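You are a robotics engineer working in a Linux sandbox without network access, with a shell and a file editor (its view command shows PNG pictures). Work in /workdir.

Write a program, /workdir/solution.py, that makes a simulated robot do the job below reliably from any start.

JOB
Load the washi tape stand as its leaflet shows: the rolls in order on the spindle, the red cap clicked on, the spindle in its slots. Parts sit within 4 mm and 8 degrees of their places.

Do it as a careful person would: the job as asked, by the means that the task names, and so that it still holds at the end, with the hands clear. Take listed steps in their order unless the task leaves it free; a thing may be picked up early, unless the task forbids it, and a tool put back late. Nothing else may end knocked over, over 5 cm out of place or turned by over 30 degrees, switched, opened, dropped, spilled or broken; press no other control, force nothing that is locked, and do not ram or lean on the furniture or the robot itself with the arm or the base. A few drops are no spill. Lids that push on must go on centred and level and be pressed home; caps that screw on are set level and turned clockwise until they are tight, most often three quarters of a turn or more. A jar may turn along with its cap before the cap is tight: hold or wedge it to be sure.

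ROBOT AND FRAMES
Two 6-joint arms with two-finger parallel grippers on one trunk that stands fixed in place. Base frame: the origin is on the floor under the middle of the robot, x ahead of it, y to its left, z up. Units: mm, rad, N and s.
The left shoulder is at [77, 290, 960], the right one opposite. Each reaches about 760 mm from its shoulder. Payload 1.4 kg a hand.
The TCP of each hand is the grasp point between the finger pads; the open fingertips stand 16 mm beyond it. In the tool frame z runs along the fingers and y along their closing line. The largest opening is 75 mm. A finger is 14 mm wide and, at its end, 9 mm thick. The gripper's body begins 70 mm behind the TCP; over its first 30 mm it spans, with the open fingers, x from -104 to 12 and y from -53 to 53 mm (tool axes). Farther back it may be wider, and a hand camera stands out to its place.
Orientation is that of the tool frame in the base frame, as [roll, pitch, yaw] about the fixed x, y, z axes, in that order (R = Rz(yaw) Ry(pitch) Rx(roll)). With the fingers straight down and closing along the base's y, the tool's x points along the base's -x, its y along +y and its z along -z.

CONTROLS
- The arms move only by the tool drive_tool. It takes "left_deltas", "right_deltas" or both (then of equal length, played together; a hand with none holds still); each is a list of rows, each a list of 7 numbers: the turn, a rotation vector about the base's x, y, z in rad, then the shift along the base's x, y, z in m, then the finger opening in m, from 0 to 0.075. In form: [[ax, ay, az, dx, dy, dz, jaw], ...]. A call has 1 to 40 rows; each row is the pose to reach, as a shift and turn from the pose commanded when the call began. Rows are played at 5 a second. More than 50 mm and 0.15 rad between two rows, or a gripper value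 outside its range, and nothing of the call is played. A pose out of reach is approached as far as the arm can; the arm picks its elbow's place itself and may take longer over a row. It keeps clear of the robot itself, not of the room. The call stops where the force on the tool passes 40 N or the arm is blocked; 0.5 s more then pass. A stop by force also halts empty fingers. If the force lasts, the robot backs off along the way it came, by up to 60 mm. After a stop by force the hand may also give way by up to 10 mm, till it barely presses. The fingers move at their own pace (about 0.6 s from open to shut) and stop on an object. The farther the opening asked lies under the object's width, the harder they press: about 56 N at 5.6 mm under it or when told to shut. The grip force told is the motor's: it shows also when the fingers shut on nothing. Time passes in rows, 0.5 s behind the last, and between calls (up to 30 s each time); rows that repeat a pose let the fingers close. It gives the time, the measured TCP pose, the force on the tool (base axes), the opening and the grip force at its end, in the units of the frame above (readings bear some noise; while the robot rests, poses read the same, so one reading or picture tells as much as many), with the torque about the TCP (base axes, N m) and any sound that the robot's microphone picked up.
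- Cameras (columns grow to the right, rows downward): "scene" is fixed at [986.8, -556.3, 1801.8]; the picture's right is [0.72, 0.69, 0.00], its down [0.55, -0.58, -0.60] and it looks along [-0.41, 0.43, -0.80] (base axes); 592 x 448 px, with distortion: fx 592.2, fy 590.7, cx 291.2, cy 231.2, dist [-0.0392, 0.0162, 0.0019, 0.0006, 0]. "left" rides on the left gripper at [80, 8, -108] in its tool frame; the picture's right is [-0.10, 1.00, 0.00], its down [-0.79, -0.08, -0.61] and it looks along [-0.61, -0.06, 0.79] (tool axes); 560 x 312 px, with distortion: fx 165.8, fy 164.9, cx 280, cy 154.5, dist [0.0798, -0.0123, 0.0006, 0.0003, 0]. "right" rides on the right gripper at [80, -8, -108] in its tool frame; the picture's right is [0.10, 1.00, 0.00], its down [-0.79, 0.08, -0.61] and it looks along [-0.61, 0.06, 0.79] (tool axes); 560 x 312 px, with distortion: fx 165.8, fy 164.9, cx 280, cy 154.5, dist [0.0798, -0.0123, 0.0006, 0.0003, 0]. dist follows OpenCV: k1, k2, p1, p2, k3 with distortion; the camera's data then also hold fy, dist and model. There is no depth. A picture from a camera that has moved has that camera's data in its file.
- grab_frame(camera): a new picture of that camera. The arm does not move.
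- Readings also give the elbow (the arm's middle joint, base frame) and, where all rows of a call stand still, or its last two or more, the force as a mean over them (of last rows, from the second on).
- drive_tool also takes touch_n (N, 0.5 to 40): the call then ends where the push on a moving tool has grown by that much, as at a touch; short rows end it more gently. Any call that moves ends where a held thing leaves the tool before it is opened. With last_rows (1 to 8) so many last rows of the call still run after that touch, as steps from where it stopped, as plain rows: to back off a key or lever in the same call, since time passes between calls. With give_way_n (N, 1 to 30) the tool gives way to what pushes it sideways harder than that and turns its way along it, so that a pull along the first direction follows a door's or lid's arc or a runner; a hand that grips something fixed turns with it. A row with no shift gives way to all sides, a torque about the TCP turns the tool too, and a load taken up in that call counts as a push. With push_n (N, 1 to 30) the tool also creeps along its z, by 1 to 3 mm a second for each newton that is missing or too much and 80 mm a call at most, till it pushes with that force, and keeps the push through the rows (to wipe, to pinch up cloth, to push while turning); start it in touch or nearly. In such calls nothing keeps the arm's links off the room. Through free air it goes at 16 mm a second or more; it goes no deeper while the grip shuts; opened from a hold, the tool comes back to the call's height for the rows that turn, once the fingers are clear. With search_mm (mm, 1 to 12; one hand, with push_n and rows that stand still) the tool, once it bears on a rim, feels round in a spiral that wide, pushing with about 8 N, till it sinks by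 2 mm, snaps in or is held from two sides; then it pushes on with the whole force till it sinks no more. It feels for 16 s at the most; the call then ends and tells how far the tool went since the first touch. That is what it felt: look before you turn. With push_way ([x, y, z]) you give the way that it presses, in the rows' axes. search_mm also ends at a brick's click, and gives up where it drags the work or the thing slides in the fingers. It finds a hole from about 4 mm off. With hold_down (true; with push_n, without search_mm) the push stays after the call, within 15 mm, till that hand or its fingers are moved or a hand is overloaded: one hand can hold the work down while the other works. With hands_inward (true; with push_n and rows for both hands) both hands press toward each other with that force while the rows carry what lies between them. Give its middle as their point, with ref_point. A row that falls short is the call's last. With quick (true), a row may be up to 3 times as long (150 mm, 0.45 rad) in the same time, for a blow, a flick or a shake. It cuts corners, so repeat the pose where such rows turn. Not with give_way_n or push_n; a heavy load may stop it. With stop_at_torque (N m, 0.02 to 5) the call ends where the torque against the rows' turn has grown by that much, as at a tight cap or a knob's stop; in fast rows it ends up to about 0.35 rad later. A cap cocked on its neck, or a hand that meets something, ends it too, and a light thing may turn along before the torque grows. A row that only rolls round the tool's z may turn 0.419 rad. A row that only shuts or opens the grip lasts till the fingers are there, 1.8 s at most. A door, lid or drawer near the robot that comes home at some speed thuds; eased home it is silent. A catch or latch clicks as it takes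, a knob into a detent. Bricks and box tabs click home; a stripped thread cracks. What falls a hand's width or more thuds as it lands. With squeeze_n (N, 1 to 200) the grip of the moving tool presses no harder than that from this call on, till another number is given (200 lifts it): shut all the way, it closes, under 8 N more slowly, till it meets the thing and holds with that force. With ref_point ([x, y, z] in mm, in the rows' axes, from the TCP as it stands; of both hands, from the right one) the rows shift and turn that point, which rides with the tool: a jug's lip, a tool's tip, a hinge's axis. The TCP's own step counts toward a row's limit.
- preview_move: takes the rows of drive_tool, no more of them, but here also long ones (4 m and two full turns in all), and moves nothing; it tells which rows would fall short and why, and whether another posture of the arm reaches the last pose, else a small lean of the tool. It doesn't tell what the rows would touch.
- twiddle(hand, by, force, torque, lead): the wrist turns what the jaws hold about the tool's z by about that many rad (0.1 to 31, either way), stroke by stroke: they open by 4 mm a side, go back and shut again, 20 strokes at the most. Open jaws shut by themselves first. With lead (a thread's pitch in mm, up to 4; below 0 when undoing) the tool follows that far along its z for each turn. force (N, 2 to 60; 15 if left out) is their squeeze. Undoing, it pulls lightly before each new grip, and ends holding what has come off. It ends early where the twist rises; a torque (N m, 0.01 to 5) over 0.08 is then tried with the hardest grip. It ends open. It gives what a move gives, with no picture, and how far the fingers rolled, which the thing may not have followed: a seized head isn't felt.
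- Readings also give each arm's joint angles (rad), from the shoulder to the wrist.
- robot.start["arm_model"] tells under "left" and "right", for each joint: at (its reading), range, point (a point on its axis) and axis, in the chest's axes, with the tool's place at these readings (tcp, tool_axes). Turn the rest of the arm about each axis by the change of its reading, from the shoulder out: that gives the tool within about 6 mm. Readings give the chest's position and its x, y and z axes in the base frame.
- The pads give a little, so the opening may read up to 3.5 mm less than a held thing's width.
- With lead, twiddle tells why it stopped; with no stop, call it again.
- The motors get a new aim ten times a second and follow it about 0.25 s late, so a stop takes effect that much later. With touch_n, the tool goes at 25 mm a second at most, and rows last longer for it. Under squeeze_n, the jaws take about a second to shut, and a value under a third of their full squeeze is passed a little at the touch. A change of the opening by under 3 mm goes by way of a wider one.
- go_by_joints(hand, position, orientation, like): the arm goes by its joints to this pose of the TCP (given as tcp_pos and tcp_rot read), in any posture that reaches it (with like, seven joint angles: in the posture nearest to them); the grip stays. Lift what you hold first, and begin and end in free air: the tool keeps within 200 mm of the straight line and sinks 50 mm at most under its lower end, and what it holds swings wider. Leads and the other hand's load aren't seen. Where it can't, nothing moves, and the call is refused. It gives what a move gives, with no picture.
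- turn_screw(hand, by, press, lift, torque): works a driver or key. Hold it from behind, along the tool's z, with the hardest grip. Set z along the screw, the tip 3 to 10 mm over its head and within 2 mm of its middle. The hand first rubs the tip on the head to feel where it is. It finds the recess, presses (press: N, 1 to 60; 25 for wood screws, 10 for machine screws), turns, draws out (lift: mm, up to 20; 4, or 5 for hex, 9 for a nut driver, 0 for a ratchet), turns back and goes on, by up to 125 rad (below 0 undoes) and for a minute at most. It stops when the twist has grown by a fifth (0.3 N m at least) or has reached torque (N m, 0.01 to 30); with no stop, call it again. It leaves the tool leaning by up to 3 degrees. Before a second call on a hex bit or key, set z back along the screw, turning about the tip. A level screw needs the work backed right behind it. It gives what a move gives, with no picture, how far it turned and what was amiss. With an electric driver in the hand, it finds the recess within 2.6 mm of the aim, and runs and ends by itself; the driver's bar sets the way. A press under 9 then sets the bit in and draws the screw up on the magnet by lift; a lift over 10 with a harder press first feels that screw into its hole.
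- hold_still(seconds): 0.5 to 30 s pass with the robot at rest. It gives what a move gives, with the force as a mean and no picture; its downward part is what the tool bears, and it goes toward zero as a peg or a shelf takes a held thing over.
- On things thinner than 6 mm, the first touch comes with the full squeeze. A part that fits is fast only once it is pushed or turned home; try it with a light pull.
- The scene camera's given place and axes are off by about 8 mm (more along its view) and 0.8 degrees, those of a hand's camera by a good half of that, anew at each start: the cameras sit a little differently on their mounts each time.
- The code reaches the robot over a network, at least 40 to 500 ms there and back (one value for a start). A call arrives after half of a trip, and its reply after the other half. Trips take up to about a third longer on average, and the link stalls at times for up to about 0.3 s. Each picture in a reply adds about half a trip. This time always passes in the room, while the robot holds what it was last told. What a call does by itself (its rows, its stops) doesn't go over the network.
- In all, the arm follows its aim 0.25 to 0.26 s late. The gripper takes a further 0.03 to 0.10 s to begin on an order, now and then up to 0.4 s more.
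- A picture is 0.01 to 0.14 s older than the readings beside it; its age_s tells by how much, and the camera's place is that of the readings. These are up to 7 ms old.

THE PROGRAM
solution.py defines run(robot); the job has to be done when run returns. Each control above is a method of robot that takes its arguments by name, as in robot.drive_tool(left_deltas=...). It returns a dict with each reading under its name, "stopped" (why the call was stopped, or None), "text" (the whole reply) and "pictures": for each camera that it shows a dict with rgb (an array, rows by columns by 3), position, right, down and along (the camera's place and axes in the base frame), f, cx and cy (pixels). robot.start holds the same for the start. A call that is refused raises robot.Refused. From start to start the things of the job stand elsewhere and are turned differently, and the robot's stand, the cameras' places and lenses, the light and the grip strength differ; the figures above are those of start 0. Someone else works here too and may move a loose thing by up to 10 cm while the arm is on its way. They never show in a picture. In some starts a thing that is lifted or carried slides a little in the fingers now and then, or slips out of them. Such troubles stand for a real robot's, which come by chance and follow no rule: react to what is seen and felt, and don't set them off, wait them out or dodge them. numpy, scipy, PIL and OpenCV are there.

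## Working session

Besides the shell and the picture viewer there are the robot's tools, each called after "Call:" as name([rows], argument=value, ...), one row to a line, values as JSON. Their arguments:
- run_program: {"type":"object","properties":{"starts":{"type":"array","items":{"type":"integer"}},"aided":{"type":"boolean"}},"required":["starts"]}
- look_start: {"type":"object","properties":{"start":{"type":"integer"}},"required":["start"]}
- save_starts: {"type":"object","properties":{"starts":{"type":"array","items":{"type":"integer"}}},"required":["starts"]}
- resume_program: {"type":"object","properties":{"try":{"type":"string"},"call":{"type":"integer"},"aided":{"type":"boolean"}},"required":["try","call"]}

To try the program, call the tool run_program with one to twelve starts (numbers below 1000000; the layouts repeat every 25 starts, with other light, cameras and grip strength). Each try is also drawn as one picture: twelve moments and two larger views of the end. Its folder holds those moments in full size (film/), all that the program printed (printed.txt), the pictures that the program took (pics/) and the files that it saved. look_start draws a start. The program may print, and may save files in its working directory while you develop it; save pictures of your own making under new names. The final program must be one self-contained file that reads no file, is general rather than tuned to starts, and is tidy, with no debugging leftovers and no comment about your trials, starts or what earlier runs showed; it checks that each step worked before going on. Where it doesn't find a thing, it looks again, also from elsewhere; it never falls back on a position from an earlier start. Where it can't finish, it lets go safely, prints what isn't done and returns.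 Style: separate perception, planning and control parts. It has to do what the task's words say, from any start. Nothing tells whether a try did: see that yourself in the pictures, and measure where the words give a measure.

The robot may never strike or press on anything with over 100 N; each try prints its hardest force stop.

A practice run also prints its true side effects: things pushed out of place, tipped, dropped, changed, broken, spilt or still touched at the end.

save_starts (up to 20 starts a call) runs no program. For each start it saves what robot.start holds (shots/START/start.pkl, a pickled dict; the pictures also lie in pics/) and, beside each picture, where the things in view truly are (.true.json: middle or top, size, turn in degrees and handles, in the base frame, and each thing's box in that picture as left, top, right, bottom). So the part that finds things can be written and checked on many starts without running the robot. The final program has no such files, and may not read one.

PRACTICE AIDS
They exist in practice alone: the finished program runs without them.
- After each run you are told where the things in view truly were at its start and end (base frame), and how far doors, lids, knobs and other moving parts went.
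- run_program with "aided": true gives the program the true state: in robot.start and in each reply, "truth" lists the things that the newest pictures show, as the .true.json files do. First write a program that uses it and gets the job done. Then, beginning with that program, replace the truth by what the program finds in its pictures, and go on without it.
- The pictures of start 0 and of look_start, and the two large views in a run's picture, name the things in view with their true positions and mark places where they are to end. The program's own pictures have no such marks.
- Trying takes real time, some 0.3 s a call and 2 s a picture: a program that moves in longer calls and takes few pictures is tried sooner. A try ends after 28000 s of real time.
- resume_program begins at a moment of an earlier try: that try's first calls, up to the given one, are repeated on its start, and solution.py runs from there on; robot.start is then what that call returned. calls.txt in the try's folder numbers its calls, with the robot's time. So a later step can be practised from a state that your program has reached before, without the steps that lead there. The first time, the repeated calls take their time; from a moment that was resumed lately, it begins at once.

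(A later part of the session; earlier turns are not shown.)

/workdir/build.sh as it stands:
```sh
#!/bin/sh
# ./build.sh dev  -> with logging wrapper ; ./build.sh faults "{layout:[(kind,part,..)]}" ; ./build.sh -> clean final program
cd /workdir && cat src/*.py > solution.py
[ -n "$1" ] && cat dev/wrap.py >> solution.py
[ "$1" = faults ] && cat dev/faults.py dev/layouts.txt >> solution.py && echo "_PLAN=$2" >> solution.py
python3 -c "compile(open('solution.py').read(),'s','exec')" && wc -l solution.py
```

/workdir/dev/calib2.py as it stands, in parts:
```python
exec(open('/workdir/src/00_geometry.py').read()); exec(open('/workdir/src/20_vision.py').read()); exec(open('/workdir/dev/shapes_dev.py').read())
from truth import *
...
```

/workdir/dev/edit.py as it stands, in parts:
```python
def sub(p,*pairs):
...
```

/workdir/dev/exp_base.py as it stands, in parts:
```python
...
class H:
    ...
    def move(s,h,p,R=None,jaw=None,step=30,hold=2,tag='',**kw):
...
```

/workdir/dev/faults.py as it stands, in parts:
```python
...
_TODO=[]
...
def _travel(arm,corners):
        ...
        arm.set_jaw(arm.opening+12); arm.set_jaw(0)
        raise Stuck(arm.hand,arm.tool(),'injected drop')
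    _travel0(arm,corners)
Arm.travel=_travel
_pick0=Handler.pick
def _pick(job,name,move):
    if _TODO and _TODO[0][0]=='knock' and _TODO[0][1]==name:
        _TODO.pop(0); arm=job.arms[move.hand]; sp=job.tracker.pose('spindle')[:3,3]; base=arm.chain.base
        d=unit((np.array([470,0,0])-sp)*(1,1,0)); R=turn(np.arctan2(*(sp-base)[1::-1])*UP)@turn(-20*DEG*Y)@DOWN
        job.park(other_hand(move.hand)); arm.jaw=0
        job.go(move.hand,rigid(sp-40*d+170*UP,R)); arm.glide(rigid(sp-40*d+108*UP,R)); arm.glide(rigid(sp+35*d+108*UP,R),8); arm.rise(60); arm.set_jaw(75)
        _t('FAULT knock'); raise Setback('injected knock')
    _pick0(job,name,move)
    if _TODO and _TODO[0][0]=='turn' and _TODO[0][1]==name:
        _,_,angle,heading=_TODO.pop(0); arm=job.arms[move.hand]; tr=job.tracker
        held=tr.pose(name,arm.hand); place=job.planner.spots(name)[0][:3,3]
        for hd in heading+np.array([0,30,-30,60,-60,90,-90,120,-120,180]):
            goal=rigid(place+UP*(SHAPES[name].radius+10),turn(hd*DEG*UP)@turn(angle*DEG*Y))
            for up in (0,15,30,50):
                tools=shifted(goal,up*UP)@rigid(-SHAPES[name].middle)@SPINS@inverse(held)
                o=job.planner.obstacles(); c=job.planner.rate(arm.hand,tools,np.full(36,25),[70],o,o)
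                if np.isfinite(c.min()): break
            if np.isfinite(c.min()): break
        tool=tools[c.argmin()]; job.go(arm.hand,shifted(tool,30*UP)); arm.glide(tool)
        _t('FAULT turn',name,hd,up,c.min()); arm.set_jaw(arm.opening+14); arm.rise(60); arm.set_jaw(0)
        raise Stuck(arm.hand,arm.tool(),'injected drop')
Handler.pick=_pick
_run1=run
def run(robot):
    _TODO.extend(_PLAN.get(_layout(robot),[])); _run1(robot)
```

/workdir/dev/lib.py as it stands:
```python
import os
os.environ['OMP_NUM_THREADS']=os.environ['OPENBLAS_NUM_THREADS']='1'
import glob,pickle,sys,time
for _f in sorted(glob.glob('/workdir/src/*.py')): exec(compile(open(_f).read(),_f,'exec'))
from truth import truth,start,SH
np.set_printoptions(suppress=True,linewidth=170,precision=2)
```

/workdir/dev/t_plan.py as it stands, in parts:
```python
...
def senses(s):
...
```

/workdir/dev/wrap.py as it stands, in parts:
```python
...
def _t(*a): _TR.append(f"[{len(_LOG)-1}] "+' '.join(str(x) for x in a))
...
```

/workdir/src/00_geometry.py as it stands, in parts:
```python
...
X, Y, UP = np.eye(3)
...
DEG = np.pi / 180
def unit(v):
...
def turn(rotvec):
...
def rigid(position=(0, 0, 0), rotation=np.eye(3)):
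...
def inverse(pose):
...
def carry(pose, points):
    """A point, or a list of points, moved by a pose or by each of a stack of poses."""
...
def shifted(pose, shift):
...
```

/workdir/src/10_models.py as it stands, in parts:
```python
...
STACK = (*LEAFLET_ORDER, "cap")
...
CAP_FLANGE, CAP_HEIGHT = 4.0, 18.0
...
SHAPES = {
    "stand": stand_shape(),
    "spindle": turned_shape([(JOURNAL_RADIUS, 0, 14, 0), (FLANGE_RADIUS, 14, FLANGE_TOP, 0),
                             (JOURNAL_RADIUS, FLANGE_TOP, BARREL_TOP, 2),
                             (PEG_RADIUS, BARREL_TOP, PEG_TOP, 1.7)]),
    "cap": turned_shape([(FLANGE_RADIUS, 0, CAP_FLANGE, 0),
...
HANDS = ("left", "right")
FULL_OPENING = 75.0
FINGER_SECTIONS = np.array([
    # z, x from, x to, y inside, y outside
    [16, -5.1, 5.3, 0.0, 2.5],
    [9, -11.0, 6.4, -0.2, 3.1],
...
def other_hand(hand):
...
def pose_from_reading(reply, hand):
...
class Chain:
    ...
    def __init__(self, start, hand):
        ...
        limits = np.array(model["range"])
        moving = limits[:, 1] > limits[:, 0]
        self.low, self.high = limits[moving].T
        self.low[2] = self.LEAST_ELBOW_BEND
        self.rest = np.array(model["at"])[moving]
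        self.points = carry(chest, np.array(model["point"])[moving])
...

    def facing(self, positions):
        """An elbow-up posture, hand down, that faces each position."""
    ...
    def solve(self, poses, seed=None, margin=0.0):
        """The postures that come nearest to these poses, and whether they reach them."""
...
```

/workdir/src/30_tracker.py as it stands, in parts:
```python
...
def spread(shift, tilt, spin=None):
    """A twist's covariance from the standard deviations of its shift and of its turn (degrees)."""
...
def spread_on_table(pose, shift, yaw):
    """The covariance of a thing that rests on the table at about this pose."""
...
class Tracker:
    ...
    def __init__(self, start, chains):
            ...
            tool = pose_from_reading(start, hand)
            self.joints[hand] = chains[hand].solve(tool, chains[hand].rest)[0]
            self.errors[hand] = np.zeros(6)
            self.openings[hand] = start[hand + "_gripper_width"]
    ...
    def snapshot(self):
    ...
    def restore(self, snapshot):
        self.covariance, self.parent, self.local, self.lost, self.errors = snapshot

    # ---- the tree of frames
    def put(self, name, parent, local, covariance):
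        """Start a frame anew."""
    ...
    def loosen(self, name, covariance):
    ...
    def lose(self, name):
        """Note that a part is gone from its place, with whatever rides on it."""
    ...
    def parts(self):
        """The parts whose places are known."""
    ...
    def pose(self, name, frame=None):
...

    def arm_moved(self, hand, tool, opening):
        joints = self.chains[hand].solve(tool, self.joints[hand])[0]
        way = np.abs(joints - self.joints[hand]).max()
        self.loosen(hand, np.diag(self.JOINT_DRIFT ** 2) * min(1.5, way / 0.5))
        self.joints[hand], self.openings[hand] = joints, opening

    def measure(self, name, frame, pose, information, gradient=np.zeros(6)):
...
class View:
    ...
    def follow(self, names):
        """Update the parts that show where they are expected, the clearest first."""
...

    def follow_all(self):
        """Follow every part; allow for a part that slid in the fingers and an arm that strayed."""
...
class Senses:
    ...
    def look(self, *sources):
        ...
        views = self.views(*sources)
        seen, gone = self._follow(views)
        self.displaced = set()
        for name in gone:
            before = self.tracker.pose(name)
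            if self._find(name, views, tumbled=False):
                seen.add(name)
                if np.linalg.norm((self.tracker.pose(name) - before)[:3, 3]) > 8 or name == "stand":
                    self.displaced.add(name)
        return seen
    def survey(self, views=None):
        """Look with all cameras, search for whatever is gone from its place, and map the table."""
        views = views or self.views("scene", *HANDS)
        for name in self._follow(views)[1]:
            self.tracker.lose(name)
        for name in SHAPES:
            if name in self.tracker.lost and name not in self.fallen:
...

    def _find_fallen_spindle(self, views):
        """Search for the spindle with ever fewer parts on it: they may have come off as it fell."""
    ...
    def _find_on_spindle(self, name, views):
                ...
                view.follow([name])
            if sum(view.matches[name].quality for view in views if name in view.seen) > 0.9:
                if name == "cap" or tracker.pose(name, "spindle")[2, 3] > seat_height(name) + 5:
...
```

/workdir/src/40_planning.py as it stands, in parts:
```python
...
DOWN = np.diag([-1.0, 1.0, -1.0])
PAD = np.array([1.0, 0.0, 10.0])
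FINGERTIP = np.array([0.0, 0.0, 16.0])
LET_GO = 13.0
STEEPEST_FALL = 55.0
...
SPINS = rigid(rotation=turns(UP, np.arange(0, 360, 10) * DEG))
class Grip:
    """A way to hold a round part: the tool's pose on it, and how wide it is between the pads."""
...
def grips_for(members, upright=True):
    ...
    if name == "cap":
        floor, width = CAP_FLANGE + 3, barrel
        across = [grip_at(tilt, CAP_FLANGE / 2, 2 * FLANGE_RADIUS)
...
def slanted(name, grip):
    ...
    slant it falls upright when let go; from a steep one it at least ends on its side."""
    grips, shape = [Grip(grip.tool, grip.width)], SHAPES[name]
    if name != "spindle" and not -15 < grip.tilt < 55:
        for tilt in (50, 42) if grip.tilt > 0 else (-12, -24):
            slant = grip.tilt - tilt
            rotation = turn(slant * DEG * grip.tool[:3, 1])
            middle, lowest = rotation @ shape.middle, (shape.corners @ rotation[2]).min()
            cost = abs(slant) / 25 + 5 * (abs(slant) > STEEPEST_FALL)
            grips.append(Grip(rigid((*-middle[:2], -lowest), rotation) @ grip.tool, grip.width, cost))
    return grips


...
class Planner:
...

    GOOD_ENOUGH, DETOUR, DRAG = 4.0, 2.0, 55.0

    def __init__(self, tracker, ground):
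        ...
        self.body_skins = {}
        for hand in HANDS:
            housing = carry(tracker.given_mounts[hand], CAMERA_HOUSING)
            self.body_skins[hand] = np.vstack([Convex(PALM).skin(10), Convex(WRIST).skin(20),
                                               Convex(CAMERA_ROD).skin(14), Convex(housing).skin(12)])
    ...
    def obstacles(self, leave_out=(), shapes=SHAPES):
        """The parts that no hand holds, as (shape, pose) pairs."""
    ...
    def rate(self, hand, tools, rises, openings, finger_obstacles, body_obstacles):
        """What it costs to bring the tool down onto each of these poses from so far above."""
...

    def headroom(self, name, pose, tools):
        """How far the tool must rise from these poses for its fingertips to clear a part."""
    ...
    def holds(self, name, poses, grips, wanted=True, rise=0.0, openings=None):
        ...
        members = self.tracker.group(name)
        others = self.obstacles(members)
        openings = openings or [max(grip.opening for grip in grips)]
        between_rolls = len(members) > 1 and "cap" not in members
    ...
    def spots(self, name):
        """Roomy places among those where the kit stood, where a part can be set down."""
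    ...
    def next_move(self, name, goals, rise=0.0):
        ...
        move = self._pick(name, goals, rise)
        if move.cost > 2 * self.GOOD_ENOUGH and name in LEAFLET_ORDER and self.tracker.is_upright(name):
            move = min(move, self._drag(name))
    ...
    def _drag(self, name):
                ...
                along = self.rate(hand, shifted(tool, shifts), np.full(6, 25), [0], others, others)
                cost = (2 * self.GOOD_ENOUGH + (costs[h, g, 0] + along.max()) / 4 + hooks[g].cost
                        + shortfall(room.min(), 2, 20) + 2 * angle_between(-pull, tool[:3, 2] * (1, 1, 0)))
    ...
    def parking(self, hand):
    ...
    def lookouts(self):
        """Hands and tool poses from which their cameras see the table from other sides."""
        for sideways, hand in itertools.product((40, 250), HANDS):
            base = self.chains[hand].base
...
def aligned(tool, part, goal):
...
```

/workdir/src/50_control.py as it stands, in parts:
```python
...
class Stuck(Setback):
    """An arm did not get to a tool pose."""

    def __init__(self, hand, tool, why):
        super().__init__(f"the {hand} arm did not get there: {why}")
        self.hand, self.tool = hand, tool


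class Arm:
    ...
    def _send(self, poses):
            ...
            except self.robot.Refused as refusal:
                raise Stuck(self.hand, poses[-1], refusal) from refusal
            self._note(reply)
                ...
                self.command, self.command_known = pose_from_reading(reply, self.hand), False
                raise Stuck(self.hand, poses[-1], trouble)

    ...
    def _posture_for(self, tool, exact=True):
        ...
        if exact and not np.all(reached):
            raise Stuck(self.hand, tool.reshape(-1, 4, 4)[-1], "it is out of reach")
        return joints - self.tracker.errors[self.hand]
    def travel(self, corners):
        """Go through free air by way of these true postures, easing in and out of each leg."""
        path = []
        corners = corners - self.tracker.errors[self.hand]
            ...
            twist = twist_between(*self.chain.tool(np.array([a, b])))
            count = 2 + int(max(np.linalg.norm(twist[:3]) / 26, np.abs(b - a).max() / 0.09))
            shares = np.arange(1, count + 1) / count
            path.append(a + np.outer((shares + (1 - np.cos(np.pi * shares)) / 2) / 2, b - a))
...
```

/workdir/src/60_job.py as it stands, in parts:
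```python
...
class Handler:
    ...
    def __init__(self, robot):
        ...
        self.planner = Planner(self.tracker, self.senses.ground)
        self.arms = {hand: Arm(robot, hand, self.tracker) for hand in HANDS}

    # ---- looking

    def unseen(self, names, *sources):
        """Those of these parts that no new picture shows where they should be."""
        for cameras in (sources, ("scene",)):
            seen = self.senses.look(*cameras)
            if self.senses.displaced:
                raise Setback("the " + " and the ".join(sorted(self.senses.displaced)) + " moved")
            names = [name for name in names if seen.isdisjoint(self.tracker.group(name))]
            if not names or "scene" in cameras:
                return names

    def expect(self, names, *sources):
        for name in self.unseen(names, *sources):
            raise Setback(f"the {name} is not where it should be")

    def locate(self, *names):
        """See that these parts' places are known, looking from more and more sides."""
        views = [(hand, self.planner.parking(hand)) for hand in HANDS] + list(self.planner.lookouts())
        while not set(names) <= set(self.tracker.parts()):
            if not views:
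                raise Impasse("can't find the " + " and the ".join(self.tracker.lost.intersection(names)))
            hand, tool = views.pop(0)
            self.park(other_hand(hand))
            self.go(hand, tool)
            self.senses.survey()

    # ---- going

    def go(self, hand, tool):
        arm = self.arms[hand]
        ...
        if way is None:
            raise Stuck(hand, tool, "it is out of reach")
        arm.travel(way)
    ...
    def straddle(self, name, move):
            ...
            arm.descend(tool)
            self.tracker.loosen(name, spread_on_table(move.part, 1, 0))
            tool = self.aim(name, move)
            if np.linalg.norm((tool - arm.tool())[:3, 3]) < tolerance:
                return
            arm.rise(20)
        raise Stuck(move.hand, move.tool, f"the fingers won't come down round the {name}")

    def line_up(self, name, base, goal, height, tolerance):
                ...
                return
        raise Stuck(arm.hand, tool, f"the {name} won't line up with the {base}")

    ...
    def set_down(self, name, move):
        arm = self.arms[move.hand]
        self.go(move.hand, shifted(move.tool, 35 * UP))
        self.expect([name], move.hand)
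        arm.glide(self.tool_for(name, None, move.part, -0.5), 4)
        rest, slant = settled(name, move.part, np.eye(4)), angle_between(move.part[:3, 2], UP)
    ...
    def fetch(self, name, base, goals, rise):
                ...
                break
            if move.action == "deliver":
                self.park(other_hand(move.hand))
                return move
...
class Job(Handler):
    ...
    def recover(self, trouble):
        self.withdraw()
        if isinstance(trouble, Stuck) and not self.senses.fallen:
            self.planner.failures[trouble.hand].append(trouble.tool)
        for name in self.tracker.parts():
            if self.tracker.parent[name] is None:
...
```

```bash
cd /workdir; cat dev/edit.py; cat > /tmp/e1.py <<'E'
import sys; sys.path.insert(0,'/workdir/dev')
from edit import sub
sub('src/10_models.py',
('''FULL_OPENING = 75.0
''','''FULL_OPENING = 75.0
PAD = np.array([1.0, 0.0, 10.0])
FINGERTIP = np.array([0.0, 0.0, 16.0])
'''),
('''        moving = limits[:, 1] > limits[:, 0]
        self.low, self.high = limits[moving].T
''','''        moving = limits[:, 1] > limits[:, 0]
        self.hand, self.moving = hand, moving
        self.low, self.high = limits[moving].T
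'''),
('''    def facing(self, positions):''','''    def read(self, reply):
        """The posture that the readings of a reply tell."""
        angles = np.array(reply[self.hand + "_joint angles"])[self.moving]
        return self.solve(pose_from_reading(reply, self.hand), angles)[0]

    def facing(self, positions):'''))
sub('src/30_tracker.py',
('''            self.joints[hand] = chains[hand].solve(tool, chains[hand].rest)[0]
''','''            self.joints[hand] = chains[hand].read(start)
'''),
('''        self.covariance, self.parent, self.local, self.lost, self.errors = snapshot
''','''        self.covariance, self.parent, self.local, self.lost, self.errors = copy.deepcopy(snapshot)
'''),
('''    def arm_moved(self, hand, tool, opening):
        joints = self.chains[hand].solve(tool, self.joints[hand])[0]
        way = np.abs(joints - self.joints[hand]).max()
        self.loosen(hand, np.diag(self.JOINT_DRIFT ** 2) * min(1.5, way / 0.5))
        self.joints[hand], self.openings[hand] = joints, opening
''','''    def take_readings(self, reply):
        for hand in HANDS:
            joints = self.chains[hand].read(reply)
            way = np.abs(joints - self.joints[hand]).max()
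            self.loosen(hand, np.diag(self.JOINT_DRIFT ** 2) * min(1.5, way / 0.5))
            self.joints[hand], self.openings[hand] = joints, reply[hand + "_gripper_width"]
'''),
('''    def follow_all(self):''','''    def evidence(self, names):
        """How clearly these parts showed, all told."""
        return sum(self.matches[name].quality for name in self.seen.intersection(names))

    def follow_all(self):'''),
('''        for name in self._follow(views)[1]:
            self.tracker.lose(name)
''','''        seen, gone = self._follow(views)
        for name in gone:
            self.tracker.lose(name)
        for name in filter(None, map(self.tracker.load, HANDS)):
            group = self.tracker.group(name)
            if len(seen.intersection(group)) < len(group) / 3:
                self._find_in_hand(name, views)
'''),
('''    def _find_fallen_spindle(self, views):''','''    def _find_in_hand(self, name, views):
        """Search for a held part that may have slid along its axis or swung between the pads."""
        tracker, hand, group = self.tracker, self.tracker.parent[name], self.tracker.group(name)
        held, before = tracker.pose(name, hand), tracker.snapshot()
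        slides = carry(inverse(held), PAD)[2] - np.arange(8, 2 * SHAPES[name].middle[2], 16)
        best, outcome = 0.65, before
        for slide, angle in itertools.product(slides, range(-75, 76, 25)):
            swung = rigid(PAD, turn(angle * DEG * Y)) @ rigid(-PAD)
            tracker.put(name, hand, swung @ held @ rigid(slide * UP), spread(6, 10))
            for view in views:
                view.follow(group)
            evidence = sum(view.evidence(group) for view in views)
            if evidence > best:
                best, outcome = evidence, tracker.snapshot()
            tracker.restore(before)
        tracker.restore(outcome)

    def _find_fallen_spindle(self, views):'''),
('''            if sum(view.matches[name].quality for view in views if name in view.seen) > 0.9:''',
 '''            if sum(view.evidence([name]) for view in views) > 0.9:'''))
sub('src/40_planning.py',
('''PAD = np.array([1.0, 0.0, 10.0])
FINGERTIP = np.array([0.0, 0.0, 16.0])
''',''),
('floor, width = CAP_FLANGE + 3, barrel','floor, width = CAP_FLANGE + 4, barrel'),
('''    grips, shape = [Grip(grip.tool, grip.width)], SHAPES[name]
    if name != "spindle" and not -15 < grip.tilt < 55:
        for tilt in (50, 42) if grip.tilt > 0 else (-12, -24):
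            slant = grip.tilt - tilt
            rotation = turn(slant * DEG * grip.tool[:3, 1])
            middle, lowest = rotation @ shape.middle, (shape.corners @ rotation[2]).min()
            cost = abs(slant) / 25 + 5 * (abs(slant) > STEEPEST_FALL)
            grips.append(Grip(rigid((*-middle[:2], -lowest), rotation) @ grip.tool, grip.width, cost))
    return grips
''','''    grips, shape, slants = [Grip(grip.tool, grip.width)], SHAPES[name], []
    if name == "spindle":
        slants = [np.copysign(90, grip.tilt)]
    elif not -15 < grip.tilt < 55:
        slants = [grip.tilt - tilt for tilt in ((50, 42) if grip.tilt > 0 else (-12, -24))]
    for slant in slants:
        rotation = turn(slant * DEG * grip.tool[:3, 1])
        middle, lowest = rotation @ shape.middle, (shape.corners @ rotation[2]).min()
        cost = abs(slant) / 25 + 5 * (abs(slant) > STEEPEST_FALL) + 20 * (name == "spindle")
        grips.append(Grip(rigid((*-middle[:2], -lowest), rotation) @ grip.tool, grip.width, cost))
    return grips
'''),
('''        others = self.obstacles(members)
        openings = openings or''','''        others = self.obstacles(members + self.gone_before(name))
        openings = openings or'''),
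('''    def headroom(self, name, pose, tools):''','''    def gone_before(self, name):
        """The loose parts that will have left the table when it is this part's turn."""
        earlier = STACK[:STACK.index(name)] if name in STACK else ()
        return [part for part in earlier if self.tracker.parent[part] is None]

    def headroom(self, name, pose, tools):'''),
('GOOD_ENOUGH, DETOUR, DRAG = 4.0, 2.0, 55.0','GOOD_ENOUGH, DETOUR, LAST_RESORT, DRAG = 4.0, 2.0, 6.0, 55.0'),
('if move.cost > 2 * self.GOOD_ENOUGH and name in','if move.cost > self.LAST_RESORT and name in'),
('cost = (2 * self.GOOD_ENOUGH + (costs','cost = (self.LAST_RESORT + (costs'),
('''        """Hands and tool poses from which their cameras see the table from other sides."""
''','''        """Hands and tool poses from which their cameras see the table from several sides."""
        for hand in HANDS:
            yield hand, self.parking(hand)
'''))
sub('src/50_control.py',
('''    """An arm did not get to a tool pose."""

    def __init__(self, hand, tool, why):
        super().__init__(f"the {hand} arm did not get there: {why}")
        self.hand, self.tool = hand, tool
''','''    """An arm did not get to a tool pose."""

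    def __init__(self, hand, why):
        super().__init__(f"the {hand} arm did not get there: {why}")
'''),
('''        for hand in HANDS:
            self.tracker.arm_moved(hand, pose_from_reading(reply, hand), reply[hand + "_gripper_width"])
''','''        self.tracker.take_readings(reply)
'''),
('Stuck(self.hand, poses[-1], refusal)','Stuck(self.hand, refusal)'),
('Stuck(self.hand, poses[-1], trouble)','Stuck(self.hand, trouble)'),
('Stuck(self.hand, tool.reshape(-1, 4, 4)[-1], "it is out of reach")','Stuck(self.hand, "it is out of reach")'),
('''        """Go through free air by way of these true postures, easing in and out of each leg."""''',
 '''        """Go through free air by way of these true postures, easing in and out of each leg.
        The heavier the load, the slower."""'''),
('''            count = 2 + int(max(np.linalg.norm(twist[:3]) / 26, np.abs(b - a).max() / 0.09))
''','''            rows = max(np.linalg.norm(twist[:3]) / 26, np.abs(b - a).max() / 0.09)
            count = 2 + int(rows * (1 + self.weight))
'''))
sub('src/60_job.py',
('''        self.arms = {hand: Arm(robot, hand, self.tracker) for hand in HANDS}

    # ---- looking

    def unseen(self, names, *sources):
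        """Those of these parts that no new picture shows where they should be."""
        for cameras in (sources, ("scene",)):
            seen = self.senses.look(*cameras)
            if self.senses.displaced:
                raise Setback("the " + " and the ".join(sorted(self.senses.displaced)) + " moved")
''','''        self.arms = {hand: Arm(robot, hand, self.tracker) for hand in HANDS}
        self.lookouts = itertools.cycle(self.planner.lookouts())
        self.last_move = None

    # ---- looking

    def look(self, *sources):
        """The parts that new pictures show where they should be."""
        seen = self.senses.look(*sources)
        if self.senses.displaced:
            raise Setback("the " + " and the ".join(sorted(self.senses.displaced)) + " moved")
        return seen

    def unseen(self, names, *sources):
        """Those of these parts that neither these cameras nor the scene camera show in place."""
        for cameras in (sources, ("scene",)):
            seen = self.look(*cameras)
'''),
('''    def locate(self, *names):
        """See that these parts' places are known, looking from more and more sides."""
        views = [(hand, self.planner.parking(hand)) for hand in HANDS] + list(self.planner.lookouts())
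        while not set(names) <= set(self.tracker.parts()):
            if not views:
                raise Impasse("can't find the " + " and the ".join(self.tracker.lost.intersection(names)))
            hand, tool = views.pop(0)
            self.park(other_hand(hand))
            self.go(hand, tool)
            self.senses.survey()
''','''    def look_from_elsewhere(self):
        hand, tool = next(self.lookouts)
        self.park(other_hand(hand))
        self.go(hand, tool)
        self.senses.survey()

    def locate(self, *names):
        """See that these parts' places are known, looking from more and more sides."""
        for _ in range(7):
            missing = [name for name in names if name not in self.tracker.parts()]
            if not missing:
                return
            self.look_from_elsewhere()
        raise Impasse("can't find the " + " and the ".join(missing))
'''),
('Stuck(hand, tool, "it is out of reach")','Stuck(hand, "it is out of reach")'),
('''            self.tracker.loosen(name, spread_on_table(move.part, 1, 0))
            tool = self.aim(name, move)
''','''            self.tracker.loosen(name, spread_on_table(move.part, 1, 0))
            self.look(move.hand)
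            tool = aligned(move.tool, move.part, self.tracker.pose(name))
'''),
('Stuck(move.hand, move.tool, f"the fingers','Stuck(move.hand, f"the fingers'),
('Stuck(arm.hand, tool, f"the {name} won','Stuck(arm.hand, f"the {name} won'),
('''        self.go(move.hand, shifted(move.tool, 35 * UP))
        self.expect([name], move.hand)
''','''        self.go(move.hand, shifted(move.tool, 35 * UP))
        self.look(move.hand)
'''),
('''                break
            if move.action == "deliver":''','''                break
            self.last_move = move
            if move.action == "deliver":'''),
('''        if isinstance(trouble, Stuck) and not self.senses.fallen:
            self.planner.failures[trouble.hand].append(trouble.tool)
''','''        if self.last_move and not (self.senses.fallen or self.senses.displaced):
            self.planner.failures[self.last_move.hand].append(self.last_move.tool)
        self.last_move = None
'''),
('''        self.senses.survey()

    def steps_left''','''        self.senses.survey()
        if isinstance(trouble, Impasse):
            self.look_from_elsewhere()

    def steps_left'''))
E
python3 /tmp/e1.py; sed -i "s/Stuck(arm.hand,arm.tool(),/Stuck(arm.hand,/" dev/faults.py; grep -n "arm_moved" dev/*.py src/*.py | head
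```

```text
def sub(p,*pairs):
    p='/workdir/'+p; s=open(p).read()
    for a,b in pairs:
        assert s.count(a)==1,(p,a,s.count(a)); s=s.replace(a,b)
    open(p,'w').write(s)
```

```bash
cd /workdir; cat > /tmp/e2.py <<'E'
s=open('/workdir/dev/faults.py').read()
a=s.index("_pick0=Handler.pick"); b=s.index("Handler.pick=_pick")
s=s[:a]+'''_pick0=Handler.pick
def _pick(job,name,move):
    P=job.planner
    if _TODO and _TODO[0][0]=='knock' and _TODO[0][1]==name:
        _TODO.pop(0); sp=job.tracker.pose('spindle')[:3,3]; d=unit((np.array([470,0,0])-sp)*(1,1,0)); o=P.obstacles(); best=(np.inf,)
        for hand in HANDS:
            for tilt in (20,35,50):
                tools=rigid(sp-40*d+108*UP)@SPINS@rigid(rotation=turn(-tilt*DEG*Y)@DOWN)
                c=P.rate(hand,tools,np.full(36,50),[0],o,o)+P.rate(hand,shifted(tools,75*d),np.full(36,50),[0],[],[])
                if c.min()<best[0]: best=(c.min(),hand,tools[c.argmin()])
        _,hand,tool=best; arm=job.arms[hand]; job.park(other_hand(hand)); arm.jaw=0
        job.go(hand,shifted(tool,40*UP)); arm.glide(tool); arm.glide(shifted(tool,75*d),6); arm.rise(50); arm.set_jaw(75)
        _t('FAULT knock'); raise Setback('injected knock')
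    _pick0(job,name,move)
    if _TODO and _TODO[0][0]=='turn' and _TODO[0][1]==name:
        _,_,angle,heading=_TODO.pop(0); arm=job.arms[move.hand]; tr=job.tracker
        held=tr.pose(name,arm.hand); o=P.obstacles()
        def options():
            for an in (angle,angle-15,angle-30,angle-45):
              for up in (0,20,45):
                for spot in P.spots(name)[:2]:
                  for hd in heading+np.array([0,40,-40,80,-80,120,-120,160,-160]):
                    goal=rigid(spot[:3,3]+UP*(SHAPES[name].radius+5+up),turn(hd*DEG*UP)@turn(an*DEG*Y))
                    tools=goal@rigid(-SHAPES[name].middle)@SPINS@inverse(held)
                    c=P.rate(arm.hand,tools,np.full(36,25),[70],o,o)
                    if c.min()<4: yield tools[c.argmin()],(an,up,hd,c.min())
        tool,info=next(options(),(None,None))
        if tool is None: return _t('FAULT turn impossible')
        job.go(arm.hand,shifted(tool,30*UP)); arm.glide(tool)
        _t('FAULT turn',name,info); arm.set_jaw(arm.opening+14); arm.rise(60); arm.set_jaw(0)
        raise Stuck(arm.hand,'injected drop')
'''+s[b:]
open('/workdir/dev/faults.py','w').write(s)
E
python3 /tmp/e2.py; ./build.sh faults "{0:[('drop','cap',0.6)],1:[('turn','pink',90,90)],2:[('turn','cap',100,0),('turn','cap',180,0)],3:[('turn','cap',100,90)],5:[('knock','pink')],7:[('drop','blue',0.95)],8:[('drop','spindle',0.2)],10:[('knock','yellow')],11:[('knock','cap')],12:[('drop','cap',0.97)],13:[('drop','teal',0.93),('drop','spindle',0.97)],14:[('drop','yellow',0.9),('drop','spindle',0.75)]}"; OMP_NUM_THREADS=1 timeout 500 python3 dev/t_plan.py 20 9 7
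```

```text
2418 solution.py
20  ye 8.8r20 te 6.9/DRAG/l53 pi 0.5l12 bl 0.6l12 ca 0.1l20 | 0.5r-46 32s
9  ye 7.4/DRAG/r46 te 0.0r20 pi 0.5l20 bl 0.5r12 ca 0.1l12 | 0.7r-46 19s
7  ye 0.4l28 te 0.4r28 pi 0.5l20 bl 0.7l20 ca 0.3l12 | 0.8l-46 16s
```

Call:
run_program(starts=[0,1,2,3,5,7,8,10,11,12,13,14], aided=true)

```text
start 0: the program ran to its end; ended at 793 s after 435 calls; force stops 0; side effects: wt cap on the floor; picture: runs/024_start0/film.png
truly, at the start (base frame, mm): tape stand middle [509.0, -90.0, 761.0], turned 178.0 degrees; tape spindle middle [476.0, 54.0, 783.0], turned 178.0 degrees; yellow washi tape roll middle [597.0, 11.0, 737.0], turned -17.0 degrees; teal washi tape roll middle [689.0, -110.0, 742.0], turned 11.0 degrees; pink washi tape roll middle [342.0, 104.0, 737.0], turned -126.0 degrees; blue washi tape roll middle [374.0, -152.0, 740.0], turned 57.0 degrees; spindle cap middle [367.0, -20.0, 739.0], turned 53.0 degrees; tape stand leaflet middle [588.0, 284.0, 863.0], turned -11.0 degrees
truly, at the end (base frame, mm): tape stand middle [509.0, -90.0, 761.0], turned 178.0 degrees; tape spindle middle [476.0, 56.0, 783.0], turned 179.0 degrees; yellow washi tape roll middle [476.0, 56.0, 755.0], turned -7.0 degrees; teal washi tape roll middle [476.0, 56.0, 775.0], turned 31.0 degrees; pink washi tape roll middle [477.0, 56.0, 795.0], turned -116.0 degrees; blue washi tape roll middle [477.0, 56.0, 813.0], turned 78.0 degrees; tape stand leaflet middle [588.0, 284.0, 863.0], turned -11.0 degrees
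Setback: the left arm did not get there: injected drop
Setback: the left arm did not get there: it is out of reach
Setback: the right arm did not get there: it is out of reach
Setback: the left arm did not get there: it is out of reach
Setback: the right arm did not get there: it is out of reach
Setback: the left arm did not get there: it is out of reach
Setback: the right arm did not get there: it is out of reach
Setback: the left arm did not get there: it is out of reach
Setback: the right arm did not get there: it is out of reach
Setback: the left arm did not get there: it is out of reach
Setback: the right arm did not get there: it is out of reach
Setback: the left arm did not get there: it is out of reach
Setback: the right arm did not get there: it is out of reach
Setback: the left arm did not get there: it is out of reach
Setback: the right arm did not get there: it is out of reach
Setback: the left arm did not get there: it is out of reach
Setback: the right arm did not get there: it is out of reach
Setback: the left arm did not get there: it is out of reach
Setback: the right arm did not get there: it is out of reach
Setback: the left arm did not get there: it is out of reach
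Setback: the right arm did not get there: it is out of reach
Setback: the left arm did not get there: it is out of reach
Setback: the right arm did not get there: it is out of reach
Setback: the left arm did not get there: it is out of reach
Not done: the cap onto the spindle, the spindle into the stand
calls 436 pics 253 real 1393 cpu 337 t 793.3

start 1: the program ran to its end; ended at 525 s after 203 calls; force stops 0; side effects: none; picture: runs/024_start1/film.png
truly, at the start (base frame, mm): tape stand middle [477.0, -5.0, 761.0], turned 13.0 degrees; tape spindle middle [453.0, 179.0, 783.0], turned 52.0 degrees; yellow washi tape roll middle [531.0, 105.0, 737.0], turned -133.0 degrees; teal washi tape roll middle [553.0, -135.0, 742.0], turned 77.0 degrees; pink washi tape roll middle [622.0, 12.0, 737.0], turned 117.0 degrees; blue washi tape roll middle [391.0, 120.0, 740.0], turned -97.0 degrees; spindle cap middle [417.0, 252.0, 739.0], turned -104.0 degrees; tape stand leaflet middle [750.0, 290.0, 863.0], turned -30.0 degrees
truly, at the end (base frame, mm): tape stand middle [477.0, -5.0, 761.0], turned 13.0 degrees; tape spindle middle [479.0, -5.0, 776.0], turned 103.0 degrees; yellow washi tape roll middle [506.0, 1.0, 775.0], turned -77.0 degrees; teal washi tape roll middle [486.0, -3.0, 775.0], turned -77.0 degrees; pink washi tape roll middle [466.0, -8.0, 775.0], turned -77.0 degrees; blue washi tape roll middle [449.0, -12.0, 775.0], turned 103.0 degrees; spindle cap middle [430.0, -17.0, 776.0], turned 103.0 degrees
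Setback: the left arm did not get there: injected drop
Done: the rolls and the cap are on the spindle, and it lies in the stand.
calls 204 pics 74 real 989 cpu 148 t 524.9

start 2: the program ran to its end; ended at 523 s after 234 calls; force stops 0; side effects: wt cap is still touched; picture: runs/024_start2/film.png
truly, at the start (base frame, mm): tape stand middle [363.0, 210.0, 761.0], turned -175.0 degrees; tape spindle middle [559.0, 162.0, 783.0], turned 142.0 degrees; yellow washi tape roll middle [348.0, -184.0, 737.0], turned 150.0 degrees; teal washi tape roll middle [358.0, -55.0, 742.0], turned 25.0 degrees; pink washi tape roll middle [357.0, 48.0, 737.0], turned -42.0 degrees; blue washi tape roll middle [476.0, 48.0, 740.0], turned -165.0 degrees; spindle cap middle [417.0, 124.0, 739.0], turned 156.0 degrees; carousel knob middle [355.0, -245.0, 743.0], turned -90.0 degrees; bearing ring middle [350.0, -325.0, 734.0], turned -90.0 degrees; carousel turntable middle [515.0, -265.0, 786.0], turned -70.0 degrees
truly, at the end (base frame, mm): tape stand middle [363.0, 210.0, 761.0], turned -175.0 degrees; tape spindle middle [559.0, 161.0, 783.0], turned 142.0 degrees; yellow washi tape roll middle [558.0, 161.0, 755.0], turned -159.0 degrees; teal washi tape roll middle [558.0, 162.0, 775.0], turned 51.0 degrees; pink washi tape roll middle [558.0, 161.0, 795.0], turned -19.0 degrees; blue washi tape roll middle [559.0, 161.0, 813.0], turned -144.0 degrees; spindle cap middle [221.0, 323.0, 1013.0], turned -92.0 degrees; bearing ring middle [350.0, -325.0, 734.0], turned -90.0 degrees; carousel knob middle [355.0, -245.0, 743.0], turned -90.0 degrees; carousel foot middle [430.0, -460.0, 805.0], turned -90.0 degrees; carousel turntable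 middle [515.0, -265.0, 786.0], turned -70.0 degrees; yellow pen cup middle [370.0, -582.0, 774.0], turned -98.0 degrees
Setback: the left arm did not get there: injected drop
Setback: the left arm did not get there: injected drop
Setback: the cap is turned only halfway up
Setback: the cap is not where it should be
Setback: the left arm did not get there: stopped in row 10 (left hand): the held thing left the tool; the commanded pose is now the measured one
Setback: the cap moved
Setback: no way found to take the cap to its place
Setback: no way found to take the cap to its place
Setback: no way found to take the cap to its place
Not done: the cap onto the spindle, the spindle into the stand
calls 235 pics 98 real 942 cpu 174 t 522.9

start 3: the program ran to its end; ended at 382 s after 181 calls; force stops 0; side effects: none; picture: runs/024_start3/film.png
truly, at the start (base frame, mm): tape stand middle [525.0, 16.0, 761.0], turned -44.0 degrees; tape spindle middle [502.0, 186.0, 783.0], turned -69.0 degrees; yellow washi tape roll middle [405.0, 209.0, 737.0], turned -1.0 degrees; teal washi tape roll middle [383.0, 41.0, 742.0], turned 175.0 degrees; pink washi tape roll middle [326.0, 107.0, 737.0], turned 78.0 degrees; blue washi tape roll middle [261.0, 186.0, 740.0], turned 77.0 degrees; spindle cap middle [341.0, 260.0, 739.0], turned -136.0 degrees; tape stand leaflet middle [653.0, 333.0, 863.0], turned -45.0 degrees; carousel knob middle [601.0, -170.0, 743.0], turned -45.0 degrees
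truly, at the end (base frame, mm): tape stand middle [525.0, 16.0, 761.0], turned -44.0 degrees; tape spindle middle [527.0, 13.0, 776.0], turned 46.0 degrees; yellow washi tape roll middle [548.0, -6.0, 775.0], turned 46.0 degrees; teal washi tape roll middle [533.0, 8.0, 775.0], turned -135.0 degrees; pink washi tape roll middle [517.0, 22.0, 775.0], turned -134.0 degrees; blue washi tape roll middle [505.0, 35.0, 775.0], turned -134.0 degrees; spindle cap middle [491.0, 48.0, 776.0], turned 46.0 degrees; tape stand leaflet middle [653.0, 333.0, 863.0], turned -45.0 degrees
Setback: the pink moved
Setback: the left arm did not get there: stopped in row 31 (left hand): the held thing left the tool; the commanded pose is now the measured one
Done: the rolls and the cap are on the spindle, and it lies in the stand.
calls 182 pics 71 real 804 cpu 116 t 381.9

start 5: the program ran to its end; ended at 445 s after 187 calls; force stops 0; side effects: none; picture: runs/024_start5/film.png
truly, at the start (base frame, mm): tape stand middle [464.0, 260.0, 761.0], turned 147.0 degrees; tape spindle middle [495.0, -61.0, 783.0], turned -127.0 degrees; yellow washi tape roll middle [475.0, 43.0, 737.0], turned 77.0 degrees; teal washi tape roll middle [564.0, 11.0, 742.0], turned -162.0 degrees; pink washi tape roll middle [675.0, 63.0, 737.0], turned 100.0 degrees; blue washi tape roll middle [565.0, 143.0, 740.0], turned -109.0 degrees; spindle cap middle [393.0, 17.0, 739.0], turned -104.0 degrees
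truly, at the end (base frame, mm): tape stand middle [464.0, 260.0, 761.0], turned 147.0 degrees; tape spindle middle [468.0, 258.0, 776.0], turned -123.0 degrees; yellow washi tape roll middle [491.0, 242.0, 775.0], turned 57.0 degrees; teal washi tape roll middle [474.0, 254.0, 775.0], turned -123.0 degrees; pink washi tape roll middle [456.0, 265.0, 775.0], turned -123.0 degrees; blue washi tape roll middle [441.0, 275.0, 775.0], turned -124.0 degrees; spindle cap middle [426.0, 285.0, 776.0], turned 57.0 degrees
Setback: injected knock
Done: the rolls and the cap are on the spindle, and it lies in the stand.
calls 188 pics 70 real 923 cpu 139 t 445.0

start 7: the program ran to its end; ended at 416 s after 183 calls; force stops 0; side effects: none; picture: runs/024_start7/film.png
truly, at the start (base frame, mm): tape stand middle [473.0, -34.0, 761.0], turned -90.0 degrees; tape spindle middle [466.0, 112.0, 783.0], turned 179.0 degrees; yellow washi tape roll middle [379.0, -153.0, 737.0], turned 113.0 degrees; teal washi tape roll middle [574.0, -151.0, 742.0], turned 85.0 degrees; pink washi tape roll middle [555.0, 107.0, 737.0], turned -99.0 degrees; blue washi tape roll middle [426.0, 197.0, 740.0], turned -47.0 degrees; spindle cap middle [382.0, 77.0, 739.0], turned 88.0 degrees; carousel knob middle [405.0, -295.0, 743.0], turned -90.0 degrees; bearing ring middle [400.0, -375.0, 734.0], turned -90.0 degrees; carousel turntable middle [565.0, -315.0, 786.0], turned -70.0 degrees
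truly, at the end (base frame, mm): tape stand middle [473.0, -34.0, 761.0], turned -90.0 degrees; tape spindle middle [473.0, -38.0, 776.0], turned 0.0 degrees; yellow washi tape roll middle [473.0, -66.0, 775.0], turned 0.0 degrees; teal washi tape roll middle [473.0, -45.0, 775.0], turned 0.0 degrees; pink washi tape roll middle [473.0, -24.0, 775.0], turned -180.0 degrees; blue washi tape roll middle [473.0, -6.0, 775.0], turned -180.0 degrees; spindle cap middle [473.0, 13.0, 776.0], turned 0.0 degrees; carousel knob middle [405.0, -295.0, 743.0], turned -90.0 degrees; bearing ring middle [400.0, -375.0, 734.0], turned -90.0 degrees; carousel foot middle [480.0, -510.0, 805.0], turned -90.0 degrees; carousel turntable middle [565.0, -315.0, 786.0], turned -70.0 degrees; yellow pen cup middle [420.0, -632.0, 774.0], turned -98.0 degrees
Setback: the left arm did not get there: injected drop
Done: the rolls and the cap are on the spindle, and it lies in the stand.
calls 184 pics 69 real 854 cpu 124 t 416.0

start 8: the program ran to its end; ended at 467 s after 176 calls; force stops 0; side effects: none; picture: runs/024_start8/film.png
truly, at the start (base frame, mm): tape stand middle [513.0, 42.0, 761.0], turned -126.0 degrees; tape spindle middle [340.0, 42.0, 783.0], turned -16.0 degrees; yellow washi tape roll middle [606.0, -2.0, 737.0], turned 164.0 degrees; teal washi tape roll middle [448.0, -109.0, 742.0], turned 150.0 degrees; pink washi tape roll middle [524.0, -149.0, 737.0], turned -144.0 degrees; blue washi tape roll middle [433.0, 126.0, 740.0], turned -179.0 degrees; spindle cap middle [542.0, 181.0, 739.0], turned 26.0 degrees
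truly, at the end (base frame, mm): tape stand middle [513.0, 42.0, 761.0], turned -126.0 degrees; tape spindle middle [514.0, 44.0, 776.0], turned 144.0 degrees; yellow washi tape roll middle [530.0, 66.0, 775.0], turned -36.0 degrees; teal washi tape roll middle [519.0, 50.0, 775.0], turned -35.0 degrees; pink washi tape roll middle [506.0, 32.0, 775.0], turned -36.0 degrees; blue washi tape roll middle [496.0, 18.0, 775.0], turned -36.0 degrees; spindle cap middle [485.0, 2.0, 776.0], turned 144.0 degrees
Setback: the right arm did not get there: injected drop
Done: the rolls and the cap are on the spindle, and it lies in the stand.
calls 177 pics 69 real 958 cpu 164 t 466.6

start 10: the program ran to its end; ended at 210 s after 53 calls; force stops 0; side effects: none; picture: runs/024_start10/film.png
truly, at the start (base frame, mm): tape stand middle [545.0, 152.0, 761.0], turned -43.0 degrees; tape spindle middle [433.0, 55.0, 783.0], turned -180.0 degrees; yellow washi tape roll middle [636.0, 50.0, 737.0], turned -90.0 degrees; teal washi tape roll middle [524.0, 17.0, 742.0], turned -148.0 degrees; pink washi tape roll middle [538.0, -89.0, 737.0], turned -13.0 degrees; blue washi tape roll middle [377.0, 167.0, 740.0], turned -29.0 degrees; spindle cap middle [514.0, 270.0, 739.0], turned -131.0 degrees; tape stand leaflet middle [702.0, 321.0, 863.0], turned -38.0 degrees; carousel knob middle [636.0, -205.0, 743.0], turned -45.0 degrees
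truly, at the end (base frame, mm): tape stand middle [545.0, 152.0, 761.0], turned -43.0 degrees; tape spindle middle [580.0, -23.0, 783.0], turned -90.0 degrees; yellow washi tape roll middle [736.0, 45.0, 737.0], turned -97.0 degrees; teal washi tape roll middle [524.0, 17.0, 742.0], turned -148.0 degrees; pink washi tape roll middle [538.0, -89.0, 737.0], turned -13.0 degrees; blue washi tape roll middle [377.0, 167.0, 740.0], turned -29.0 degrees; spindle cap middle [514.0, 270.0, 739.0], turned -131.0 degrees
Setback: injected knock
Setback: the yellow moved
Setback: no way found to take the yellow to its place
Setback: no way found to take the yellow to its place
Setback: no way found to take the yellow to its place
Not done: the yellow onto the spindle, the teal onto the spindle, the pink onto the spindle, the blue onto the spindle, the cap onto the spindle, the spindle into the stand
calls 54 pics 25 real 464 cpu 101 t 209.3

start 11: the program ran to its end; ended at 354 s after 141 calls; force stops 0; side effects: none; picture: runs/024_start11/film.png
truly, at the start (base frame, mm): tape stand middle [497.0, 20.0, 761.0], turned -127.0 degrees; tape spindle middle [507.0, -108.0, 783.0], turned 135.0 degrees; yellow washi tape roll middle [677.0, 48.0, 737.0], turned 64.0 degrees; teal washi tape roll middle [570.0, -166.0, 742.0], turned -15.0 degrees; pink washi tape roll middle [328.0, 116.0, 737.0], turned 41.0 degrees; blue washi tape roll middle [532.0, 160.0, 740.0], turned -39.0 degrees; spindle cap middle [389.0, 54.0, 739.0], turned -84.0 degrees; tape stand leaflet middle [711.0, 261.0, 863.0], turned -39.0 degrees
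truly, at the end (base frame, mm): tape stand middle [497.0, 20.0, 761.0], turned -127.0 degrees; tape spindle middle [458.0, -80.0, 755.0], turned 44.0 degrees; yellow washi tape roll middle [475.0, -98.0, 754.0], turned 44.0 degrees; teal washi tape roll middle [460.0, -83.0, 755.0], turned 44.0 degrees; pink washi tape roll middle [444.0, -65.0, 754.0], turned 43.0 degrees; blue washi tape roll middle [432.0, -52.0, 755.0], turned -136.0 degrees; spindle cap middle [389.0, 54.0, 739.0], turned -84.0 degrees
Setback: the yellow did not go over the spindle
Setback: injected knock
Setback: no way found to take the spindle to its place
Setback: no way found to take the spindle to its place
Setback: no way found to take the spindle to its place
Not done: the cap onto the spindle, the spindle into the stand
calls 142 pics 59 real 719 cpu 121 t 354.3

start 12: the program ran to its end; ended at 328 s after 161 calls; force stops 0; side effects: none; picture: runs/024_start12/film.png
truly, at the start (base frame, mm): tape stand middle [481.0, -42.0, 761.0], turned -45.0 degrees; tape spindle middle [371.0, 80.0, 783.0], turned 100.0 degrees; yellow washi tape roll middle [645.0, -55.0, 737.0], turned 106.0 degrees; teal washi tape roll middle [586.0, -115.0, 742.0], turned -157.0 degrees; pink washi tape roll middle [522.0, 184.0, 737.0], turned 108.0 degrees; blue washi tape roll middle [567.0, 79.0, 740.0], turned -30.0 degrees; spindle cap middle [444.0, -137.0, 739.0], turned -100.0 degrees
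truly, at the end (base frame, mm): tape stand middle [481.0, -42.0, 761.0], turned -45.0 degrees; tape spindle middle [370.0, 79.0, 783.0], turned 100.0 degrees; yellow washi tape roll middle [370.0, 79.0, 755.0], turned 125.0 degrees; teal washi tape roll middle [371.0, 80.0, 775.0], turned -108.0 degrees; pink washi tape roll middle [371.0, 80.0, 795.0], turned 99.0 degrees; blue washi tape roll middle [370.0, 79.0, 813.0], turned -42.0 degrees; spindle cap middle [396.0, 46.0, 747.0], turned -17.0 degrees
Setback: the right arm did not get there: injected drop
Setback: no way found to take the cap to its place
Setback: no way found to take the cap to its place
Setback: no way found to take the cap to its place
Not done: the cap onto the spindle, the spindle into the stand
calls 162 pics 62 real 660 cpu 100 t 328.3

start 13: the program ran to its end; ended at 466 s after 203 calls; force stops 0; side effects: none; picture: runs/024_start13/film.png
truly, at the start (base frame, mm): tape stand middle [308.0, 32.0, 761.0], turned -85.0 degrees; tape spindle middle [526.0, 30.0, 783.0], turned -97.0 degrees; yellow washi tape roll middle [633.0, 98.0, 737.0], turned -147.0 degrees; teal washi tape roll middle [635.0, -82.0, 742.0], turned -8.0 degrees; pink washi tape roll middle [411.0, -119.0, 737.0], turned -110.0 degrees; blue washi tape roll middle [527.0, -99.0, 740.0], turned -22.0 degrees; spindle cap middle [432.0, 28.0, 739.0], turned 2.0 degrees; tape stand leaflet middle [547.0, 334.0, 863.0], turned 6.0 degrees
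truly, at the end (base frame, mm): tape stand middle [308.0, 32.0, 761.0], turned -85.0 degrees; tape spindle middle [308.0, 28.0, 776.0], turned 5.0 degrees; yellow washi tape roll middle [311.0, 0.0, 775.0], turned -175.0 degrees; teal washi tape roll middle [309.0, 21.0, 775.0], turned 5.0 degrees; pink washi tape roll middle [308.0, 42.0, 775.0], turned 5.0 degrees; blue washi tape roll middle [306.0, 59.0, 775.0], turned 5.0 degrees; spindle cap middle [304.0, 79.0, 776.0], turned 5.0 degrees; tape stand leaflet middle [547.0, 334.0, 863.0], turned 6.0 degrees
Setback: the right arm did not get there: injected drop
Setback: the left arm did not get there: injected drop
Done: the rolls and the cap are on the spindle, and it lies in the stand.
calls 204 pics 76 real 930 cpu 131 t 465.6

start 14: the program ran to its end; ended at 599 s after 286 calls; force stops 0; side effects: none; picture: runs/024_start14/film.png
truly, at the start (base frame, mm): tape stand middle [505.0, 150.0, 761.0], turned 22.0 degrees; tape spindle middle [622.0, 316.0, 783.0], turned 165.0 degrees; yellow washi tape roll middle [406.0, -131.0, 737.0], turned -48.0 degrees; teal washi tape roll middle [380.0, 244.0, 742.0], turned -125.0 degrees; pink washi tape roll middle [467.0, 37.0, 737.0], turned 175.0 degrees; blue washi tape roll middle [602.0, -24.0, 740.0], turned -28.0 degrees; spindle cap middle [387.0, 170.0, 739.0], turned -171.0 degrees; yellow pen cup middle [420.0, -532.0, 774.0], turned -98.0 degrees; carousel foot middle [480.0, -410.0, 805.0], turned -90.0 degrees; bearing ring middle [400.0, -275.0, 734.0], turned -90.0 degrees; blue pen cup middle [427.0, -635.0, 762.0], turned 5.0 degrees; carousel knob middle [405.0, -195.0, 743.0], turned -90.0 degrees; teal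 pen cup middle [589.0, -538.0, 768.0], turned 82.0 degrees; red pen cup middle [579.0, -632.0, 780.0], turned -80.0 degrees; carousel turntable middle [565.0, -215.0, 786.0], turned -70.0 degrees
truly, at the end (base frame, mm): tape stand middle [505.0, 150.0, 761.0], turned 23.0 degrees; tape spindle middle [508.0, 151.0, 776.0], turned 113.0 degrees; yellow washi tape roll middle [534.0, 162.0, 775.0], turned 112.0 degrees; teal washi tape roll middle [513.0, 154.0, 775.0], turned 113.0 degrees; pink washi tape roll middle [495.0, 146.0, 775.0], turned 112.0 degrees; blue washi tape roll middle [479.0, 139.0, 775.0], turned -68.0 degrees; spindle cap middle [461.0, 132.0, 776.0], turned 112.0 degrees; bearing ring middle [400.0, -275.0, 734.0], turned -90.0 degrees; carousel knob middle [405.0, -195.0, 743.0], turned -90.0 degrees; yellow pen cup middle [420.0, -532.0, 774.0], turned -98.0 degrees; carousel foot middle [480.0, -410.0, 805.0], turned -90.0 degrees; carousel turntable middle [565.0, -215.0, 786.0], turned -70.0 degrees
Setback: the left arm did not get there: injected drop
Setback: the left arm did not get there: the fingers won't come down round the yellow
Setback: the yellow did not go over the spindle
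Setback: the left arm did not get there: injected drop
Done: the rolls and the cap are on the spindle, and it lies in the stand.
calls 287 pics 108 real 1087 cpu 169 t 598.7
```

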